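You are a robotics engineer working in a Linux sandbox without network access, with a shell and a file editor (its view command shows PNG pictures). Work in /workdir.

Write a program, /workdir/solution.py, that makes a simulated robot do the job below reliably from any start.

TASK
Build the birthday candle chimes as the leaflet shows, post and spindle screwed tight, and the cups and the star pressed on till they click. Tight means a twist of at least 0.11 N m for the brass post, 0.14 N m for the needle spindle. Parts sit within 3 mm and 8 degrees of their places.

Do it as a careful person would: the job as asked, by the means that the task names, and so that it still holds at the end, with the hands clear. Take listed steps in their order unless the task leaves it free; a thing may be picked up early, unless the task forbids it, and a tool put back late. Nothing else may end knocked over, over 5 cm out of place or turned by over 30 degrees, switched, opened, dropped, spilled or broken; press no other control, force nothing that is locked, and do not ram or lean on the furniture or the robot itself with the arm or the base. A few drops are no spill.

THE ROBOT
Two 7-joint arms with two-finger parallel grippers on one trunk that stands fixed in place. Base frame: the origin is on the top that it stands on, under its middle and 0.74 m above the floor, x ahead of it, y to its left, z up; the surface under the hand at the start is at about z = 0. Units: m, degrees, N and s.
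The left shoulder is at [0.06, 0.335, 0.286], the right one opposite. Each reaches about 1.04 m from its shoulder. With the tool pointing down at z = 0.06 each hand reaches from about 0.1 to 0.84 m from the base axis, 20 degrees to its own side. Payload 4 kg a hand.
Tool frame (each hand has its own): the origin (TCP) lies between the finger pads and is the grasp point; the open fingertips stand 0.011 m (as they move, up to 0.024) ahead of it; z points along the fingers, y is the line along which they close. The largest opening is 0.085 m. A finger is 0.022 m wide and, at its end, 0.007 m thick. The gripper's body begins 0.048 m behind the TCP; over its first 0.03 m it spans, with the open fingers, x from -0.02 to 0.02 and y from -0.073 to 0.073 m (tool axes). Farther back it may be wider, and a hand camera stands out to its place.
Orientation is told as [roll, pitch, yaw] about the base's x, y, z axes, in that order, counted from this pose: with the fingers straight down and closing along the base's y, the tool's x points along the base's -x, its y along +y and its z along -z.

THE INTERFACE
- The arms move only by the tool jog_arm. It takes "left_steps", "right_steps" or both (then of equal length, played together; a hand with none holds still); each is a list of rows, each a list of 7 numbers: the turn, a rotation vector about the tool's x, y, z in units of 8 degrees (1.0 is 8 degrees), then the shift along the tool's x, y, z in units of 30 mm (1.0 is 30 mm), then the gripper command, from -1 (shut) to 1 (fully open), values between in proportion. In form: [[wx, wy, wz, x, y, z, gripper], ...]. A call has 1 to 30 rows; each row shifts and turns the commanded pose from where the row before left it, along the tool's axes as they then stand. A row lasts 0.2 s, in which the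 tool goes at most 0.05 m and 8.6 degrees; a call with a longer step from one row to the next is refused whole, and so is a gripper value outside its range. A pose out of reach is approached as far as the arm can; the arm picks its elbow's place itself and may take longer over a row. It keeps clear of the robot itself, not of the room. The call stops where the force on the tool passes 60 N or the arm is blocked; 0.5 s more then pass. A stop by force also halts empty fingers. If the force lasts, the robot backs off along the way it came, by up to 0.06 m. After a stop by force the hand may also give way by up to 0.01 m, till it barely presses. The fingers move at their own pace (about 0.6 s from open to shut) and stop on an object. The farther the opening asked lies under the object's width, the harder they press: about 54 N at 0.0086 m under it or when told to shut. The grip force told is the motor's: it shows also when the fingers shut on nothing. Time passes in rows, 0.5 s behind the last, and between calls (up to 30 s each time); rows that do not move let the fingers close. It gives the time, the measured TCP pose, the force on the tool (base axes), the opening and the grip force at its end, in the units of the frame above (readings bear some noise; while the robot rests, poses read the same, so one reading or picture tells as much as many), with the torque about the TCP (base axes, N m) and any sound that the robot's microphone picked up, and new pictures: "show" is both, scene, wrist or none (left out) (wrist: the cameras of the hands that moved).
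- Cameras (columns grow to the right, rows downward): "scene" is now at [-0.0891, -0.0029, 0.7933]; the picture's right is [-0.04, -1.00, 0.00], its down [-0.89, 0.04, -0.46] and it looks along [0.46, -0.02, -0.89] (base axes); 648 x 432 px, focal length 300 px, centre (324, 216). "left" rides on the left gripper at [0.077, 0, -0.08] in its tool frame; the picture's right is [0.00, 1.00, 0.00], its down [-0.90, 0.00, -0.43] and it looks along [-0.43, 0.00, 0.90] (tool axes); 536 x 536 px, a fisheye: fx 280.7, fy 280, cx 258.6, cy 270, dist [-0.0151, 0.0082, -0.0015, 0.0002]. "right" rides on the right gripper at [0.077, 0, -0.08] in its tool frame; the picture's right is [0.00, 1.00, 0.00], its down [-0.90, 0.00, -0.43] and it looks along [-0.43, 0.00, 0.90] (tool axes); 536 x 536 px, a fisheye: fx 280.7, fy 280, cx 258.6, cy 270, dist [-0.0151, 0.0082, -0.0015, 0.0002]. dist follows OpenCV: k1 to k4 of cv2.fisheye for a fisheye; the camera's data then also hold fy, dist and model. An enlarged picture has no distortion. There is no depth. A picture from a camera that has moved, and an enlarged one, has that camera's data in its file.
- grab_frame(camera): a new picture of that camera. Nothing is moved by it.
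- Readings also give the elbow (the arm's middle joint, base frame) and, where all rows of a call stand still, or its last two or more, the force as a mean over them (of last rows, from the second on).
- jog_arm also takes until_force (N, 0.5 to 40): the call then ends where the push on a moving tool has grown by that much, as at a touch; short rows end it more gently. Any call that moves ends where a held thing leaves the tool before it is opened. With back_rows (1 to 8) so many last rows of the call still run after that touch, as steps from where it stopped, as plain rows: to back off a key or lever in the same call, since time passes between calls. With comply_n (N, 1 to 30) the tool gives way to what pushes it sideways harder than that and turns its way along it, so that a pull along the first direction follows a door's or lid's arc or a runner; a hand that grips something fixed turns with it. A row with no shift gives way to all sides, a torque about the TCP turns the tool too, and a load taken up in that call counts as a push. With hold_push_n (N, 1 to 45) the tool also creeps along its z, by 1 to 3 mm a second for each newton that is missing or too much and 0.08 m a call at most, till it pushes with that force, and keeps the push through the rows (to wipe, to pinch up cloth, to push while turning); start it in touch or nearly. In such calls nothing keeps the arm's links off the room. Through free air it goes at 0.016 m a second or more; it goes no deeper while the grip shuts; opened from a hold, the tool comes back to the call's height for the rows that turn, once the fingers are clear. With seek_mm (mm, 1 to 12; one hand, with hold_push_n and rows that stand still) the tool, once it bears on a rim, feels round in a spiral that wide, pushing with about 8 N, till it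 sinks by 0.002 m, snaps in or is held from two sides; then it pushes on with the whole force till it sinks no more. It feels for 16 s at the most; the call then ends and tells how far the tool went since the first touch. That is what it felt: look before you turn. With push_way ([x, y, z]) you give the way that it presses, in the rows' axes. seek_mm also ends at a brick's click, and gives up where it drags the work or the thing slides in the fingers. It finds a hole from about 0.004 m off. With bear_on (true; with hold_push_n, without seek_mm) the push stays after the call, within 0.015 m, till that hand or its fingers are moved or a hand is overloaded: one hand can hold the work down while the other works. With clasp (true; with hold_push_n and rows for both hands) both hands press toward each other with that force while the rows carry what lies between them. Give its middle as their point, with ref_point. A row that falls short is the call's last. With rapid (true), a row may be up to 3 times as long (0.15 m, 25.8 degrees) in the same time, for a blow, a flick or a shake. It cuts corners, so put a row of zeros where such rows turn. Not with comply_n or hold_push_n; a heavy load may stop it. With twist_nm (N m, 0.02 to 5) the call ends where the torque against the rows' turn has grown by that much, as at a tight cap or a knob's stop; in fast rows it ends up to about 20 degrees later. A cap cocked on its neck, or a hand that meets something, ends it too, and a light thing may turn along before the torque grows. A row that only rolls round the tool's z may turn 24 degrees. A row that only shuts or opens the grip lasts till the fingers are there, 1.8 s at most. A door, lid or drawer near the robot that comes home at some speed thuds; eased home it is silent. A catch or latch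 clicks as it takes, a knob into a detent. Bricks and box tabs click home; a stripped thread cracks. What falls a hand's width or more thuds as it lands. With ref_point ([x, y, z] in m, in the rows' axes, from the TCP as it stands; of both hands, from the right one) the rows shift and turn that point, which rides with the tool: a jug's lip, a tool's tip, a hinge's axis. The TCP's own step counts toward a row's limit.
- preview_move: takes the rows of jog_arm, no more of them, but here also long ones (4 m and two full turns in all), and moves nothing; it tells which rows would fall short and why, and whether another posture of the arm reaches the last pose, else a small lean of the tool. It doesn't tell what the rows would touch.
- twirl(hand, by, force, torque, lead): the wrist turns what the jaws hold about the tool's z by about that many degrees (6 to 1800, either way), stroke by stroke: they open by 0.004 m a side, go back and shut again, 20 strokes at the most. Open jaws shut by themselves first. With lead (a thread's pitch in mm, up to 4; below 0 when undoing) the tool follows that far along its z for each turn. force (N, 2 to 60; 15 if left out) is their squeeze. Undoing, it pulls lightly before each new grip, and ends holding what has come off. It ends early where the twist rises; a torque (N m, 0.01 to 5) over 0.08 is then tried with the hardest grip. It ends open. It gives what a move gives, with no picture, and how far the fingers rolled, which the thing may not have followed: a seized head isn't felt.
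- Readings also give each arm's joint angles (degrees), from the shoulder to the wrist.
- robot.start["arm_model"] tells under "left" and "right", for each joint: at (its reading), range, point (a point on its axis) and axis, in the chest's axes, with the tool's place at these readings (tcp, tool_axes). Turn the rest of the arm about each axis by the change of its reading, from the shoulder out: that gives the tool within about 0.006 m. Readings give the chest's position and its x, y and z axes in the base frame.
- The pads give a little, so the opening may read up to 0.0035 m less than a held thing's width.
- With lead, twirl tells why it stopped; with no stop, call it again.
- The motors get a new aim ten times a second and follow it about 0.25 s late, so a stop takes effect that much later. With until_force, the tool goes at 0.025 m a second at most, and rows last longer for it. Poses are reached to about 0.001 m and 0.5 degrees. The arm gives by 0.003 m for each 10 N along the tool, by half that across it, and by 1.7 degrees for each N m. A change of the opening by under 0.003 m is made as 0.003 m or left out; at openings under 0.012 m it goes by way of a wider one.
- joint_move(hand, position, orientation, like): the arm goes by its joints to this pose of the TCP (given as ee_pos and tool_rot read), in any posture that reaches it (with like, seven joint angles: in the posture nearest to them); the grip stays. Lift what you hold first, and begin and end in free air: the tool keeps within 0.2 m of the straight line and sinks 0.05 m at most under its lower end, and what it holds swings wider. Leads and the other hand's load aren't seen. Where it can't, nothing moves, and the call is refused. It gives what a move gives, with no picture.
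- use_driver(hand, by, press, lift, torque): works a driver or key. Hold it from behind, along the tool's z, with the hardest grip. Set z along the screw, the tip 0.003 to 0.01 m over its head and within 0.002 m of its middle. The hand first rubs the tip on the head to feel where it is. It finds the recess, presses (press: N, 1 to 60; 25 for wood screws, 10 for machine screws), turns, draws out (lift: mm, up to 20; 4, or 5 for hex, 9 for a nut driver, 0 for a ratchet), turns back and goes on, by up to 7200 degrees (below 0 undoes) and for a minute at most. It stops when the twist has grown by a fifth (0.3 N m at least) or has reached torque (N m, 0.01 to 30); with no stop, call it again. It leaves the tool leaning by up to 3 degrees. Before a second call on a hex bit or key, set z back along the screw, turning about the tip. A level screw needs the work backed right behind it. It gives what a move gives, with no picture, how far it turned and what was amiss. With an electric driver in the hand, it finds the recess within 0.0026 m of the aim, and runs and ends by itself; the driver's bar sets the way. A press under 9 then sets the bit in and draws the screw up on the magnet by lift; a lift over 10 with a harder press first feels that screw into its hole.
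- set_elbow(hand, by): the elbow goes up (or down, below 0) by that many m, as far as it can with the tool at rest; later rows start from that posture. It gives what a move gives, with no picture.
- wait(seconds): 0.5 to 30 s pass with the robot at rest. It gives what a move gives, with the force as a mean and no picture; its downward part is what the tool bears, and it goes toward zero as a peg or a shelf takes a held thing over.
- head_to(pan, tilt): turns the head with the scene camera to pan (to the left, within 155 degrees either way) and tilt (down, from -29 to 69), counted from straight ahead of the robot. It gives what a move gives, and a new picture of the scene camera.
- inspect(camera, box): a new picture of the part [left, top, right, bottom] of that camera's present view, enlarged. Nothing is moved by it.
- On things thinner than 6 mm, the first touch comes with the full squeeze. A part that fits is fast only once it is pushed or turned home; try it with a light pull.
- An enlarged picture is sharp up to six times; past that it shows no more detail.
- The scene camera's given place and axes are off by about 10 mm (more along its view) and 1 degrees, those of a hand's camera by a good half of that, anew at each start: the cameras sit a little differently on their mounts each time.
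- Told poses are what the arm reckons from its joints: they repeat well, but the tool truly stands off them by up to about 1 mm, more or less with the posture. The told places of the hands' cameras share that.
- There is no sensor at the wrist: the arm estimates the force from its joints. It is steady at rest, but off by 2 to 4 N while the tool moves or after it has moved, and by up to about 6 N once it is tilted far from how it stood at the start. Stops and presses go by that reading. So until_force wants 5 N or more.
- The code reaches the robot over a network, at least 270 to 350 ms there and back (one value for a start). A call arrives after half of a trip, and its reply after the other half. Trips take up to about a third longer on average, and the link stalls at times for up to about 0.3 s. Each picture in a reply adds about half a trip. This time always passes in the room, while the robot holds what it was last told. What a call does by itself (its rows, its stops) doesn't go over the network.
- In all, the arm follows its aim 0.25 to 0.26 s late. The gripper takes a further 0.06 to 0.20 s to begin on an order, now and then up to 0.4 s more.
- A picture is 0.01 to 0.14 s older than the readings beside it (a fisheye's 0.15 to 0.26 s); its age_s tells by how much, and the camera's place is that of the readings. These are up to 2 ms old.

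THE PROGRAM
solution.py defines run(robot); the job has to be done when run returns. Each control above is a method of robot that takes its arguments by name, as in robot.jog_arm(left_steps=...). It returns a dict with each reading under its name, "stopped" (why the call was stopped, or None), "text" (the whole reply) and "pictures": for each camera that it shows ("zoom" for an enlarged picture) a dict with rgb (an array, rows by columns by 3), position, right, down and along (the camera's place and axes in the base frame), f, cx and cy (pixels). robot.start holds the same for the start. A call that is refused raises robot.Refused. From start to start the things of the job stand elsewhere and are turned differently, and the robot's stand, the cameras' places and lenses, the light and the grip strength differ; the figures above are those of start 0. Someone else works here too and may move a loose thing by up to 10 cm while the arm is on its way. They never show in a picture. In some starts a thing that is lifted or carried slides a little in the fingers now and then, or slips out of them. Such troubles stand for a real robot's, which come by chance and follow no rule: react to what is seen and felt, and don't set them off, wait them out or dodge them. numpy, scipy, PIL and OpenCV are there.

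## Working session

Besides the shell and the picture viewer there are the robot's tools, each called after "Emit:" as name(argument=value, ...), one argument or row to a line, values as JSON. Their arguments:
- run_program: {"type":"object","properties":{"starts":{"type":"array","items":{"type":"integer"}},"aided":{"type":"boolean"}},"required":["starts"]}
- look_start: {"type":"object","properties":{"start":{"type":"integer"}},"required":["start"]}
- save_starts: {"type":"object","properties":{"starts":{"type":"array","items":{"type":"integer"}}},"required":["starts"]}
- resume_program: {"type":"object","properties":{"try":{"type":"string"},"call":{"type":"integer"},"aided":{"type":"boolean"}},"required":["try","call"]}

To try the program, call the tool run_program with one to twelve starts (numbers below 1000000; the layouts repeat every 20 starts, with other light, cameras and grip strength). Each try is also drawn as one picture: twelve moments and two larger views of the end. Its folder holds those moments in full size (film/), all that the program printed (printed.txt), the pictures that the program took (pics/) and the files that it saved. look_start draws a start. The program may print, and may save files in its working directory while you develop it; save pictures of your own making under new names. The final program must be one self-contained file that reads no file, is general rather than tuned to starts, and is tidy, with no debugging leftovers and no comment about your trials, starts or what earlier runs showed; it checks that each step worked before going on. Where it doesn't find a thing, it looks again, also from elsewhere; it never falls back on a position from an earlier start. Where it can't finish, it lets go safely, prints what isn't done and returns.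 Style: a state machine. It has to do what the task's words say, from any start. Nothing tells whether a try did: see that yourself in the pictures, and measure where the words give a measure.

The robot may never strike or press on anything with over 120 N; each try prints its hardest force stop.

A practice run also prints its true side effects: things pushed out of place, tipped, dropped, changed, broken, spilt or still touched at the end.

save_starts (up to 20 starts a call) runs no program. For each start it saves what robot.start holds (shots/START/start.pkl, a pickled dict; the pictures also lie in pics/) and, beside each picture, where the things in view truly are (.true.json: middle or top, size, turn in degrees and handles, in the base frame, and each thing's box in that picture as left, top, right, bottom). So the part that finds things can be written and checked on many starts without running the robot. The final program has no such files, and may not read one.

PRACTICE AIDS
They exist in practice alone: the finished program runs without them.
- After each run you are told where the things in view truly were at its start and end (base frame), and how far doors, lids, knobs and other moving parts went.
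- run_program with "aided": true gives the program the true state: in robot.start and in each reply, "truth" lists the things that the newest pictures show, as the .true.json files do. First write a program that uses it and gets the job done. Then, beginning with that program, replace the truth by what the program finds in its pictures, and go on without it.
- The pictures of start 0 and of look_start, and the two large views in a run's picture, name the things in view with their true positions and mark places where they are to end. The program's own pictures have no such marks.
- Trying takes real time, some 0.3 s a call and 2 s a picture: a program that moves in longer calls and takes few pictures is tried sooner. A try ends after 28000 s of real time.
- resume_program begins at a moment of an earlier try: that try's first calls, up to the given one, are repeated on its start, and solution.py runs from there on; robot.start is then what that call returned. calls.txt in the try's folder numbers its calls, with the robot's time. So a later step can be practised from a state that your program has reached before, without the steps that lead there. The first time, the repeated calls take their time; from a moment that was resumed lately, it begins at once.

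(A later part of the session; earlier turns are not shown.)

```bash
cd /workdir; ls; ls dev dev/src; wc -l dev/src/*; cat dev/src/a_head.py dev/src/b_shapes.py dev/src/c_parts.py
```

```text
dev
layouts.txt
pics
runs
shots
solution.py
start0
dev:
ahead.py
aims.py
base.py
bias.py
both.sh
build.py
cal0.py
calls.py
data.py
drops.py
ed.py
fix0.pkl
fixes.pkl
found.pkl
geo.py
geo2.py
geo3.py
hard.py
harness.py
inserts.py
jumps.py
lib0.py
lib1.py
logs.py
mock.py
models1.py
mont.py
old_solution.py
pinches.py
recorder.py
selfcol.py
shapefit.py
src
src_020
src_021
src_022
src_025
src_026
src_029
src_ctx3
src_ctx4
src_ctx9
survey_exp.py
tr.py
tr2.py
travel.py
trouble.py
true_poses.pkl
truth.py
twists.py
v0.py
view.py

dev/src:
a_head.py
b_shapes.py
c_parts.py
d_vision.py
e_fit.py
f_search.py
g_hand.py
h_plan.py
i_job.py
  100 dev/src/a_head.py
  150 dev/src/b_shapes.py
  170 dev/src/c_parts.py
   70 dev/src/d_vision.py
  110 dev/src/e_fit.py
  192 dev/src/f_search.py
  369 dev/src/g_hand.py
  233 dev/src/h_plan.py
  564 dev/src/i_job.py
 1958 total
"""Builds the birthday candle chimes.

The hand cameras find each part by matching its outline. A planner picks a grasp that is clear of
the surroundings both where the part lies and where it goes. A state machine works through the
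leaflet's steps and checks each of them before it goes on.

Poses are 4 x 4 matrices in the base frame, in metres. Shapes are written in millimetres, with z
up from the part's foot.
"""
import contextlib
import copy
import functools
import itertools
import math
import re
from collections import namedtuple
from dataclasses import dataclass, field, replace
from enum import Enum

import cv2
import numpy as np
from numpy.linalg import inv, norm
from scipy.optimize import least_squares
from scipy.spatial.transform import Rotation

MM = 0.001
X, Y, Z = np.eye(3)
HERE = np.eye(4)
DOWN = np.diag([-1.0, 1, -1, 1])


# Poses

def rot(axes, degrees):
    return Rotation.from_euler(axes, degrees, degrees=True).as_matrix()


def frame(place=(0, 0, 0), turn=HERE[:3, :3]):
    pose = np.eye(4)
    pose[:3, :3], pose[:3, 3] = turn, place
    return pose


def turned(axes, degrees):
    return frame(turn=rot(axes, degrees))


def apply(pose, points):
    return np.asarray(points) @ pose[:3, :3].T + pose[:3, 3]


def unit(vectors):
    return vectors / (norm(vectors, axis=-1, keepdims=True) + 1e-12)


def raised(pose, height):
    return frame(height * Z) @ pose


def nudge(pose, twist):
    """The pose shifted and turned about its own origin, along the axes it is given in."""
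    return frame(pose[:3, 3] + twist[:3], Rotation.from_rotvec(twist[3:]).as_matrix() @ pose[:3, :3])


def between(a, b):
    """The twist that nudges pose a into pose b."""
    return np.r_[b[:3, 3] - a[:3, 3], Rotation.from_matrix(b[:3, :3] @ a[:3, :3].T).as_rotvec()]


def wrap(degrees, period=360):
    return (degrees + period / 2) % period - period / 2


def heading(vector):
    return np.degrees(np.arctan2(vector[1], vector[0]))


def angle(a, b):
    return np.degrees(np.arctan2(norm(np.cross(a, b), axis=-1), (a * b).sum(-1)))


def swing(a, b):
    """The least turn, as a rotation vector, that takes direction a to direction b."""
    return unit(np.cross(a, b)) * np.radians(angle(a, b))


def tipped(pose, a, b):
    """The pose with the least turn about its origin that takes direction a to direction b."""
    return nudge(pose, np.r_[0, 0, 0, swing(a, b)])


def apart(a, b):
    """How many mm and degrees two poses differ by."""
    twist = between(a, b)
    return norm(twist[:3]) / MM, np.degrees(norm(twist[3:]))


def ring(radius, degrees):
    turn = np.radians(degrees)
    return np.c_[radius * np.cos(turn), radius * np.sin(turn)]


# Shapes

def along_lines(starts, ends, gap):
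    """Points about a gap apart on the lines, and the direction of the line at each."""
    counts = np.ceil(norm(ends - starts, axis=1) / gap).astype(int)
    line = np.repeat(np.arange(len(counts)), counts)
    share = (np.arange(len(line)) - (np.cumsum(counts) - counts)[line] + 0.5) / counts[line]
    spans = (ends - starts)[line]
    return starts[line] + share[:, None] * spans, unit(spans)


def on_circles(radii, heights, gap):
    """Points about a gap apart on circles about z, their outward directions and their circles."""
    counts = np.where(radii > 0, np.clip(2 * np.pi * radii / gap, 8, 240), 0).astype(int)
    circle = np.repeat(np.arange(len(counts)), counts)
    turn = 2 * np.pi * (np.arange(len(circle)) - (np.cumsum(counts) - counts)[circle]) / counts[circle]
    outward = np.c_[np.cos(turn), np.sin(turn), 0 * turn]
    return outward * radii[circle, None] + heights[circle, None] * Z, outward, circle


def through_box(points, eye, low, high):
    """Where the sight lines from the points to the eye enter and leave a box, and their directions."""
    ways = unit(eye - points) + 1e-12
    a, b = (low - points) / ways, (high - points) / ways
    near = np.maximum(np.minimum(a, b).max(-1), 0.4 * MM)
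    far = np.minimum(np.maximum(a, b).min(-1), norm(eye - points, axis=-1))
    return near, far, ways


class Solid:
    """A body made from a flat outline. It lies between the corners low and high of its own frame."""
    CELL = 0.2 * MM

    def __init__(self, outline, pose, low, high):
        self.pose, self.back, self.low, self.high = pose, inv(pose), low, high
        self.corner = outline.min(0) - 4 * self.CELL
        cells = (outline - self.corner) / self.CELL
        mask = np.zeros((cells.max(0)[::-1] + 5).astype(int), np.uint8)
        cv2.fillPoly(mask, [np.round(cells * 16).astype(np.int32)], 1, shift=4)
        self.mask = cv2.erode(mask, np.ones((3, 3), np.uint8)) > 0

    def in_outline(self, a, b):
        column = np.clip((a - self.corner[0]) / self.CELL + 0.5, 0, self.mask.shape[1] - 1)
        row = np.clip((b - self.corner[1]) / self.CELL + 0.5, 0, self.mask.shape[0] - 1)
        return self.mask[row.astype(int), column.astype(int)]

    def hides(self, points, eye):
        points = apply(self.back, points)
        near, far, ways = through_box(points, apply(self.back, eye), self.low, self.high)
        hit = far > near
        if hit.any():
            near, depth = near[hit, None], (far - near)[hit, None]
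            steps = near + depth * np.linspace(0.01, 0.99, int(np.clip(depth.max() / MM, 3, 40)))
            hit[hit] = self.inside(points[hit, None] + steps[..., None] * ways[hit, None]).any(1)
        return hit


class Lathe(Solid):
    """A turned body. Its profile of (radius, height) runs out along the foot, up, and in again."""

    def __init__(self, profile, pose=HERE):
        self.profile = np.array(profile) * MM
        (_, bottom), (radius, top) = self.profile.min(0), self.profile.max(0)
        outline = np.vstack([self.profile, self.profile[::-1] * [-1, 1]])
        super().__init__(outline, pose, np.array([-radius, -radius, bottom]), np.array([radius, radius, top]))
        self.normals = unit(np.diff(self.profile, axis=0))[:, ::-1] * [1, -1]
        self.sharp = (self.normals[1:] * self.normals[:-1]).sum(1) < np.cos(np.radians(33))

    def inside(self, points):
        return self.in_outline(np.hypot(points[..., 0], points[..., 1]), points[..., 2])

    def edges(self, eye, gap):
        points, outward, circle = on_circles(*self.profile[1:-1].T, gap)
        sight = np.c_[((eye - points) * outward).sum(1), eye[2] - points[:, 2]]
        before, after = ((sight * self.normals[circle + k]).sum(1) > 0 for k in (0, 1))
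        shown = np.where(self.sharp[circle], before | after, before != after)
        level = (self.profile[:-1] * self.normals).sum(1) - self.normals[:, 1] * eye[2]
        cosine = level / (self.normals[:, 0] * np.hypot(eye[0], eye[1]) + 1e-12)
        sides = np.tile(np.flatnonzero(np.abs(cosine) < 1), 2)
        turn = heading(eye) + np.degrees(np.arccos(cosine[sides])) * np.repeat([-1, 1], len(sides) // 2)
        ends = (np.c_[ring(self.profile[k, 0], turn), self.profile[k, 1]] for k in (sides, sides + 1))
        flanks, ways = along_lines(*ends, gap)
        return np.vstack([points[shown], flanks]), np.vstack([np.cross(Z, outward[shown]), ways])

    def surface(self, gap):
        section = np.vstack([self.profile, along_lines(self.profile[:-1], self.profile[1:], gap)[0]])
        return on_circles(*section.T, gap)[0]


class Prism(Solid):
    """A plate with an outline of (x, y) between two heights."""

    def __init__(self, outline, bottom, top, pose=HERE):
        outline = np.array(outline) * MM
        super().__init__(outline, pose, np.r_[outline.min(0), bottom * MM], np.r_[outline.max(0), top * MM])
        lower, upper = (np.c_[outline, np.full(len(outline), z * MM)] for z in (bottom, top))
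        lines = [(upper, np.roll(upper, 1, 0))]
        if top - bottom > 1:
            lines += [(lower, np.roll(lower, 1, 0)), (lower, upper)]
        self.starts, self.ends = map(np.vstack, zip(*lines))

    def inside(self, points):
        return self.in_outline(points[..., 0], points[..., 1]) & (
            np.abs(2 * points[..., 2] - self.low[2] - self.high[2]) < self.high[2] - self.low[2] - self.CELL)

    def edges(self, eye, gap):
        return along_lines(self.starts, self.ends, gap)

    def surface(self, gap):
        x, y = np.mgrid[self.low[0] + gap / 2:self.high[0]:gap, self.low[1] + gap / 2:self.high[1]:gap]
        x, y = x[self.in_outline(x, y)], y[self.in_outline(x, y)]
        faces = [np.c_[x, y, np.full(len(x), z)] for z in (self.low[2], self.high[2])]
        return np.vstack([self.starts, self.edges(None, gap)[0], *faces])


class Shape:
    """Solids that belong together."""

    def __init__(self, *solids):
        self.solids = solids
        self.points = np.vstack([apply(solid.pose, solid.surface(4 * MM)) for solid in solids])
        self.middle = (self.points.min(0) + self.points.max(0)) / 2
        self.radius = norm(self.points - self.middle, axis=1).max()

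    def hides(self, points, eye):
        hidden = np.zeros(len(points), bool)
        if (norm(np.cross(unit(points - eye), self.middle - eye), axis=1) < self.radius).any():
            for solid in self.solids:
                hidden[~hidden] = solid.hides(points[~hidden], eye)
        return hidden

    def edges(self, eye, gap):
        """Points on the outlines and creases that the eye sees, and the edge's direction at each."""
        found = []
        for solid in self.solids:
            points, ways = solid.edges(apply(solid.back, eye), gap)
            found.append((apply(solid.pose, points), ways @ solid.pose[:3, :3].T))
        points, ways = map(np.vstack, zip(*found))
        seen = ~self.hides(points, eye)
        return points[seen], ways[seen]


def oblong(length, width):
    return np.array([(-1, -1), (1, -1), (1, 1), (-1, 1)]) * (length / 2, width / 2)


def at(x, y, z=0):
    return frame(np.array([x, y, z]) * MM)


# The parts

ROOM = 9  # how many mm wider than a part the fingers open


@dataclass(frozen=True)
class Grip:
    """Where the pads close on a part. Lengths are in mm."""
    width: float
    squeeze: float = 0  # how much less than the width the fingers are told to open
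    low: float = 0  # the stretch of the part's axis that is gripped
    high: float = 0
    turns: tuple = tuple(range(0, 360, 15))  # the turns about the axis at which the fingers may close
    room: float = ROOM

    @property
    def opening(self):
        return self.width + self.room

    @property
    def hand(self):
        return Hand(self.width, self.opening)


@dataclass(eq=False)
class Kind:
    name: str
    shape: Shape
    count: int = 1
    tints: tuple = ()
    usual: tuple = ((0, 0),)  # roll and pitch of the ways it lies in the kit
    rests: tuple = ((0, 0),)  # roll and pitch of the ways it can lie on a flat top
    holder: float = 0  # the height at which it stands in its holder, in mm
    period: float = 0  # the turn about z after which it looks the same; 0 for a turned part
    grip: Grip = None


BRASS, COPPER, RED, WHITE, BLUE = range(5)
HOLES = [at(*place) for place in ring(60, [45, 135, 225, 315])]
PINS = [at(44, 0), at(-44, 0)]
VANE = [(7, -2.1), (58.3, -17.2), (64.4, 0), (58.3, 17.2), (7, 2.1)]
STRIKER = [(0, 0), (1.3, 0.3), (2.2, 1.3), (2.5, 2.5), (2.2, 3.7), (1.3, 4.7), (0, 5)]

BASE = Kind("base", Shape(
    Lathe([(0, 0), (85, 0), (85, 20.5), (84.6, 21.6), (83.5, 22), (0, 22)]),
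    Lathe([(0, 22), (14, 22), (14, 26), (3, 26), (3, 37), (2, 38), (0, 38)]),
    *(Lathe([(0, 21.9), (6, 22), (0, 22.1)], hole) for hole in HOLES)),
    tints=(BLUE,), period=90)
POST = Kind("post", Shape(
    Lathe([(0, 0), (11, 0), (11, 18), (6.5, 18), (6.5, 67), (11, 67), (11, 80), (3, 80), (3, 96), (2, 97), (0, 97)])),
    tints=(BRASS,), rests=((0, 0), (0, 90)), holder=12, grip=Grip(22, 6, 67, 80))
CUP = Kind("cup", Shape(
    Lathe([(0, 0), (3.7, 0), (5, 1.3), (5, 12), (18, 12), (18, 13.5), (10, 13.5), (10, 33), (8.3, 33), (7, 31.7),
           (7, 14), (0, 14)])),
    count=4, tints=(BRASS,), usual=((0, 0), (0, 41)), rests=((0, 0), (0, 41), (0, 112), (0, 180)),
    grip=Grip(20, 6, 14, 33))
CANDLE = Kind("candle", Shape(
    Lathe([(0, 0), (5.1, 0), (6.5, 2), (6.5, 74), (1.2, 82.7), (0, 83)])),
    count=4, tints=(RED,), rests=((0, 0), (0, 90)), holder=6, grip=Grip(13, 3, 48, 74))
BRACKET = Kind("bracket", Shape(
    Prism(oblong(103.5, 13.5), 0.5, 4.5),
    Lathe([(0, 1), (4.1, 1), (4.1, 0), (11, 0), (11, 8), (4.1, 8), (4.1, 1.1), (0, 1.1)]),
    *(Lathe([(0, 4.5), (6, 4.5), (6, 8), (2, 8), (2, 33.5), (0, 33.5)], pin) for pin in PINS)),
    tints=(WHITE,), rests=((0, 0), (110, 0)), holder=22, period=180, grip=Grip(22, 6, 0, 8, (0, 180)))
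SPINDLE = Kind("spindle", Shape(
    Lathe([(0, 0), (11, 0), (11, 18.3), (2.8, 18.3), (2.8, 84), (0.5, 88), (0, 88)])),
    tints=(BRASS, WHITE), usual=((0, 97),), rests=((0, 0), (0, 97)), grip=Grip(22, 7, 0, 18.3))
BELL = Kind("bell", Shape(
    Lathe([(0, 4), (2.7, 4), (2.7, 1), (3.6, 0), (18, 0), (18, 8), (16.6, 12.6), (12, 17), (3, 19.5), (2.7, 18.3),
           (2.7, 5), (0, 5)])),
    count=2, tints=(COPPER,), usual=((0, 0), (0, 24)), rests=((0, 0), (0, 165)), grip=Grip(36, 3.5, 0, 8))
WHEEL = Kind("wheel", Shape(
    Lathe([(0, 52), (8, 52), (8, 86.5), (2.5, 86.5), (2.5, 94), (0, 94)]),
    *(Prism(VANE, -0.3, 0.3, at(0, 0, 61.5) @ turned("xz", [25, turn])) for turn in range(0, 360, 45)),
    *(Lathe(STRIKER, at(*place)) for place in ring(69, [45, 135, 225, 315]))),
    tints=(BRASS,), rests=((0, 0), (0, 155)), holder=18, period=90, grip=Grip(16, 6, 70, 86))
STAR = Kind("star", Shape(
    Prism(ring(np.tile([20, 9], 5), range(90, 450, 36)) + (0, 27.8), -2.8, 2.8, turned("x", 90)),
    Lathe([(0, 9), (2.6, 9), (2.6, 0), (7, 0), (7, 14), (4, 20), (0, 20)])),
    tints=(BRASS,), usual=((97, 0), (97, 25), (97, -25)), rests=((0, 0), (97, 0), (0, 72), (0, 144)), period=180,
    grip=Grip(23.6, 4.6, 10.5, 12.7, (90, 270)))

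# The board's origin is under the bracket, the rack's in the middle of the row of candles.
BOARD = Kind("board", Shape(
    Prism(oblong(270, 225), 0, 12, at(65, 77.5)),
    *(Prism(oblong(8, 40), 12, 22, at(x, 0)) for x in (-37, 37)),
    *(Lathe([(0, 12), (2.5, 12), (2.5, top), (0, top)], at(x, y))
      for x, y, top in [(-45, 155, 22), (20, 75, 20), (100, 0, 26), (165, 0, 26), (120, 115, 92)])),
    period=360)
RACK = Kind("rack", Shape(
    Prism(oblong(240, 150), 0, 22, at(0, -40)),
    *(Lathe([(0, 21.9), (5.7, 22), (0, 22.1)], at(x, -80)) for x in (-90, -30, 30, 90))),
    period=360)
SLABS = BASE, BOARD, RACK


@dataclass(eq=False)
class Step:
    """A step of the leaflet. Heights are in mm above the part's final place."""
    kind: Kind
    carrier: Kind
    places: list
    entry: float  # where the part first meets its carrier
    loose: float = 0  # where it sits till it is pressed or screwed home
    hold: Grip = None  # how it is held from above for that
    twist: float = 0  # the least twist of a tight thread, in N m


STEPS = [
    Step(POST, BASE, [at(0, 0, 26)], 12, 3, Grip(22, 3, 67, 80), 0.11),
    Step(CUP, BASE, [hole @ at(0, 0, 13) for hole in HOLES], 9, 1, Grip(20, 10, 14.5, 33)),
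    Step(CANDLE, CUP, [at(0, 0, 14)], 19),
    Step(BRACKET, POST, [at(0, 0, 80)], 17),
    Step(SPINDLE, POST, [at(0, 0, 88)], 9, 6, Grip(5.8, 5.8, 36, 70, room=15), 0.14),
    Step(BELL, BRACKET, [pin @ at(0, 0, 8) for pin in PINS], 26),
    Step(WHEEL, SPINDLE, [at(0, 0, 14)], 22),
    Step(STAR, WHEEL, [at(0, 0, 86)], 8, 1, Grip(5.6, 5.6, 21.5, 45, (0, 180), room=15)),
]


class Seat(namedtuple("Seat", "step carrier number")):
    @property
    def pose(self):
        return self.carrier.pose @ self.step.places[self.number]


@dataclass(eq=False)
class Thing:
    kind: Kind
    pose: np.ndarray
    seat: Seat = None
    fast: bool = False
    moves: int = 0  # how often it was laid elsewhere
    failures: list = field(default_factory=list)  # the grasps that went wrong

    @property
    def middle(self):
        return apply(self.pose, self.kind.shape.middle)

    @property
    def points(self):
        return apply(self.pose, self.kind.shape.points)

    @property
    def tilt(self):
        return angle(self.pose[:3, 2], Z)


def joined(things):
    """The things as one shape, in the frame of the first."""
    solids = []
    for thing in things:
        for solid in map(copy.copy, thing.kind.shape.solids):
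            solid.pose = inv(things[0].pose) @ thing.pose @ solid.pose
            solid.back = inv(solid.pose)
            solids.append(solid)
    return Shape(*solids)


def ground(things, points):
    """The height of the table, or of the slab that lies on it, under each point."""
    heights = np.zeros(points.shape[:-1])
    for thing in things:
        if thing.kind in SLABS:
            slab = thing.kind.shape.solids[0]
            local = apply(inv(thing.pose @ slab.pose), points) * [1.03, 1.03, 0] + slab.high[2] / 2 * Z
            heights = np.maximum(heights, slab.inside(local) * slab.high[2])
    return heights
```

```bash
cd /workdir; cat dev/src/d_vision.py dev/src/e_fit.py
```

```text
# Seeing

def hidden(points, eye, bodies):
    """Which of the points the bodies, each a shape and its pose, hide from the eye."""
    behind = np.zeros(len(points), bool)
    for shape, pose in bodies:
        back = inv(pose)
        behind[~behind] = shape.hides(apply(back, points[~behind]), apply(back, eye))
    return behind


class View:
    """A pinhole picture and the pose of its camera: x right, y down, z along the view."""

    def __init__(self, rgb, pose, focal, centre, hiders=()):
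        self.rgb, self.focal, self.centre, self.hiders = rgb, focal, np.array(centre), hiders
        self.pose, self.back, self.eye = pose, inv(pose), pose[:3, 3]
        self.size = np.array(rgb.shape[1::-1])
        self.gradients = {}

    def project(self, points):
        local = apply(self.back, points)
        return local[..., :2] / np.maximum(local[..., 2:], MM) * self.focal + self.centre

    def on_level(self, pixels, height):
        """The points at that height which the pixels show."""
        rays = np.c_[(pixels - self.centre) / self.focal, np.ones(len(pixels))] @ self.pose[:3, :3].T
        return self.eye + rays * (height - self.eye[2]) / rays[:, 2:]

    def frames(self, points):
        pixels = self.project(points)
        return ((pixels > 3) & (pixels < self.size - 4)).all(-1)

    def sees(self, points, things):
        seen, bodies = self.frames(points), [(thing.kind.shape, thing.pose) for thing in things]
        seen[seen] = ~hidden(points[seen], self.eye, [*self.hiders, *bodies])
        return seen

    def gradient(self, blur):
        if blur not in self.gradients:
            lab = cv2.GaussianBlur(cv2.cvtColor(self.rgb.astype(np.float32) / 255, cv2.COLOR_RGB2Lab), (0, 0), blur)
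            across, down = (cv2.Scharr(lab, -1, k, 1 - k, scale=blur / 32) for k in (1, 0))
            pairs = (across, across), (across, down), (down, down)
            self.gradients[blur] = np.dstack([np.einsum("ijk,ijk->ij", a, b) for a, b in pairs])
        return self.gradients[blur]


def edge_strength(tensor, nx, ny):
    """How much more the colour changes along the normal than across it."""
    xx, xy, yy = tensor[..., 0], tensor[..., 1], tensor[..., 2]
    along = np.maximum(xx * (nx * nx) + xy * (2 * nx * ny) + yy * (ny * ny), 0)
    return np.maximum(np.sqrt(along) - np.sqrt(np.maximum(xx + yy - along, 0)), 0)


def from_above(views, low, high, pixel):
    """Pictures from one eye, joined into the straight-down view of the table between two corners."""
    eye = views[0].eye
    size = np.ceil((np.array(high) - low)[::-1] / pixel).astype(int)
    pose = frame(eye, np.c_[-Y, -X, -Z])
    joined = View(np.zeros((*size[::-1], 3), np.uint8), pose, eye[2] / pixel, (high - eye[:2])[::-1] / pixel)
    corners = np.array([(0, 0), (1, 0), (1, 1), (0, 1)], np.float32) * size.astype(np.float32)
    for view in sorted(views, key=lambda v: v.focal):
        warp = cv2.getPerspectiveTransform(view.project(joined.on_level(corners, 0)).astype(np.float32), corners)
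        shrink = view.focal / joined.focal
        source = cv2.GaussianBlur(view.rgb, (0, 0), 0.35 * shrink) if shrink > 1.3 else view.rgb
        covered = cv2.warpPerspective(np.full(view.size[::-1], 255, np.uint8), warp, size) == 255
        joined.rgb[covered] = cv2.warpPerspective(source, warp, size)[covered]
    return joined


Fit = namedtuple("Fit", "pose information score")
FINE = 0.8 * MM


def known_to(shift, turn, axes=HERE, lever=(0, 0, 0)):
    """The information matrix of a pose known to so many mm and degrees, at a lever from its origin."""
    change = np.eye(6)
    change[:3, 3:] = np.cross(np.eye(3), lever).T
    change = np.kron(np.eye(2), axes[:3, :3].T) @ change
    return change.T / np.r_[np.ones(3) * shift * MM, np.ones(3) * np.radians(turn)] ** 2 @ change


def loosened(information, shift, turn):
    return inv(inv(information) + inv(known_to(shift, turn)))


def find_edges(shape, pose, view, others, reach):
    """Looks for the picture's edges across those of the shape.

    Gives the edge points, how each moves in the picture, how far off the clearest edges lie there
    and how clear they are. Lengths in the picture are counted in units of the reach.
    """
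    pixel = norm(apply(pose, shape.middle) - view.eye) / view.focal
    reach = max(reach / pixel, 3)
    points, ways = shape.edges(apply(inv(pose), view.eye), max(shape.radius / 20, 3 * pixel))
    points, ways = apply(pose, points), ways @ pose[:3, :3].T
    seen = view.sees(points, others) & (norm(np.cross(ways, unit(points - view.eye)), axis=1) > 0.25)
    points, ways = points[seen], ways[seen]
    if not len(points):
        return points, ways, np.zeros((0, 4)), np.zeros((0, 4))
    pixels, local = view.project(points), apply(view.back, points)
    normals = unit(view.project(points + 0.1 * MM * ways) - pixels)[:, ::-1] * [1, -1]
    steps = np.linspace(-1, 1, int(np.clip(3 * reach, 13, 61)))
    probes = (pixels[:, None] + reach * steps[:, None] * normals[:, None]).astype(np.float32)
    tensor = cv2.remap(view.gradient(1.2 if reach < 25 else 2.4), probes, None, cv2.INTER_LINEAR)
    strength = edge_strength(tensor, normals[:, :1], normals[:, 1:])
    left, middle, right = strength[:, :-2], strength[:, 1:-1], strength[:, 2:]
    crests = middle * ((middle >= left) & (middle > right))
    best = np.arange(len(points))[:, None], np.argsort(-crests)[:, :4]
    share = (left - right)[best] / np.minimum((left - 2 * middle + right)[best], -1e-6) / 2
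    offsets = steps[1 + best[1]] + np.clip(share, -0.5, 0.5) * (steps[1] - steps[0])
    slopes = np.c_[normals, -(normals * local[:, :2]).sum(1) / local[:, 2]] * view.focal / local[:, 2:] / reach
    return points, slopes @ view.pose[:3, :3].T, offsets, crests[best] ** 2 / (crests[best] ** 2 + 0.5)


def fit(shape, expected, prior, views, others=(), reach=4 * MM):
    """The pose near the expected one at which the shape's edges lie on those of the pictures.

    Each round follows many starts at once, since like edges lie side by side. The shape's size is
    free by a little, so that it is not trusted too far as a sign of distance. The score is the
    share of the edges that were found.
    """
    pose, chance, votes = expected, np.random.default_rng(0), 60
    weights = np.diag([0] * 6 + [0.005 ** -2])
    weights[:6, :6] = prior
    for width in [reach, *np.geomspace(reach, FINE, 1 + math.ceil(math.log2(reach / FINE)))]:
        edges = [find_edges(shape, pose, view, others, width) for view in views]
        points, slopes, offsets, clear = map(np.concatenate, zip(*edges))
        if len(points) < 12:
            return Fit(expected, prior, 0)
        growth = (slopes * (points - apply(pose, shape.middle))).sum(1)
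        jacobian = np.c_[slopes, np.cross(points - pose[:3, 3], slopes), growth]
        drift = np.r_[between(expected, pose), 0]
        scatter = np.linalg.cholesky(inv(weights + 25 * jacobian.T @ jacobian / len(points)))
        steps = chance.normal(size=(40, 7)) @ scatter.T * np.linspace(0, 1.5, 40)[:, None]
        for tolerance in np.geomspace(0.35, max(0.08, 0.3 * FINE / width), 7):
            misfit = offsets - (steps @ jacobian.T)[..., None]
            match = clear * np.exp(-0.5 * (misfit / tolerance) ** 2)
            weighted = jacobian.T * match.max(2)[:, None] * votes / len(points) / tolerance ** 2
            normal = weighted @ jacobian + weights
            targets = offsets[np.arange(len(points)), match.argmax(2)]
            steps = np.linalg.solve(normal, weighted @ targets[..., None] - (weights @ drift)[:, None])[..., 0]
        scores = match.max(2).mean(1)
        best = np.argmax(votes * scores - ((steps + drift) @ weights * (steps + drift)).sum(1) / 2)
        pose = nudge(pose, steps[best, :6])
    return Fit(pose, inv(inv(normal[best])[:6, :6]), scores[best])


def camera_error(views, fits):
    """How a hand camera sits off its told pose, and the pose of the flat-lying thing it saw."""
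    scales = [np.linalg.cholesky(loosened(found.information, 0.4, 0.06)).T for found in fits]

    def poses(guess):
        return nudge(HERE, guess[:6]), frame([*guess[6:8], 0], rot("z", guess[8]))

    def misfit(guess):
        error, pose = poses(guess)
        seen = [view.pose @ inv(error) @ view.back @ pose for view in views]
        return np.r_[guess[:3] / 0.01, guess[3:6] / 0.02,
                     np.ravel([scale @ between(f.pose, s) for scale, f, s in zip(scales, fits, seen)])]

    first = fits[0].pose
    guess = np.r_[np.zeros(6), first[:2, 3], heading(first[:, 0])]
    return poses(least_squares(misfit, guess, x_scale=[MM] * 8 + [0.1], loss="soft_l1").x)


def calibration(views, base):
    """A camera's error and the base's pose from views of the base, and how well each view then shows it there."""
    error = HERE

    def fits(prior, reach):
        return [fit(BASE.shape, base, prior, [view], reach=reach * MM) for view in views]

    for prior, reach in (known_to(10, 1), 16), (known_to(5, 1), 3):
        more, base = camera_error(views, fits(prior, reach))
        views = [View(view.rgb, view.pose @ more, view.focal, view.centre, view.hiders) for view in views]
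        error = error @ more
    return error, base, [found.score for found in fits(known_to(0.3, 0.2), 1)]
```

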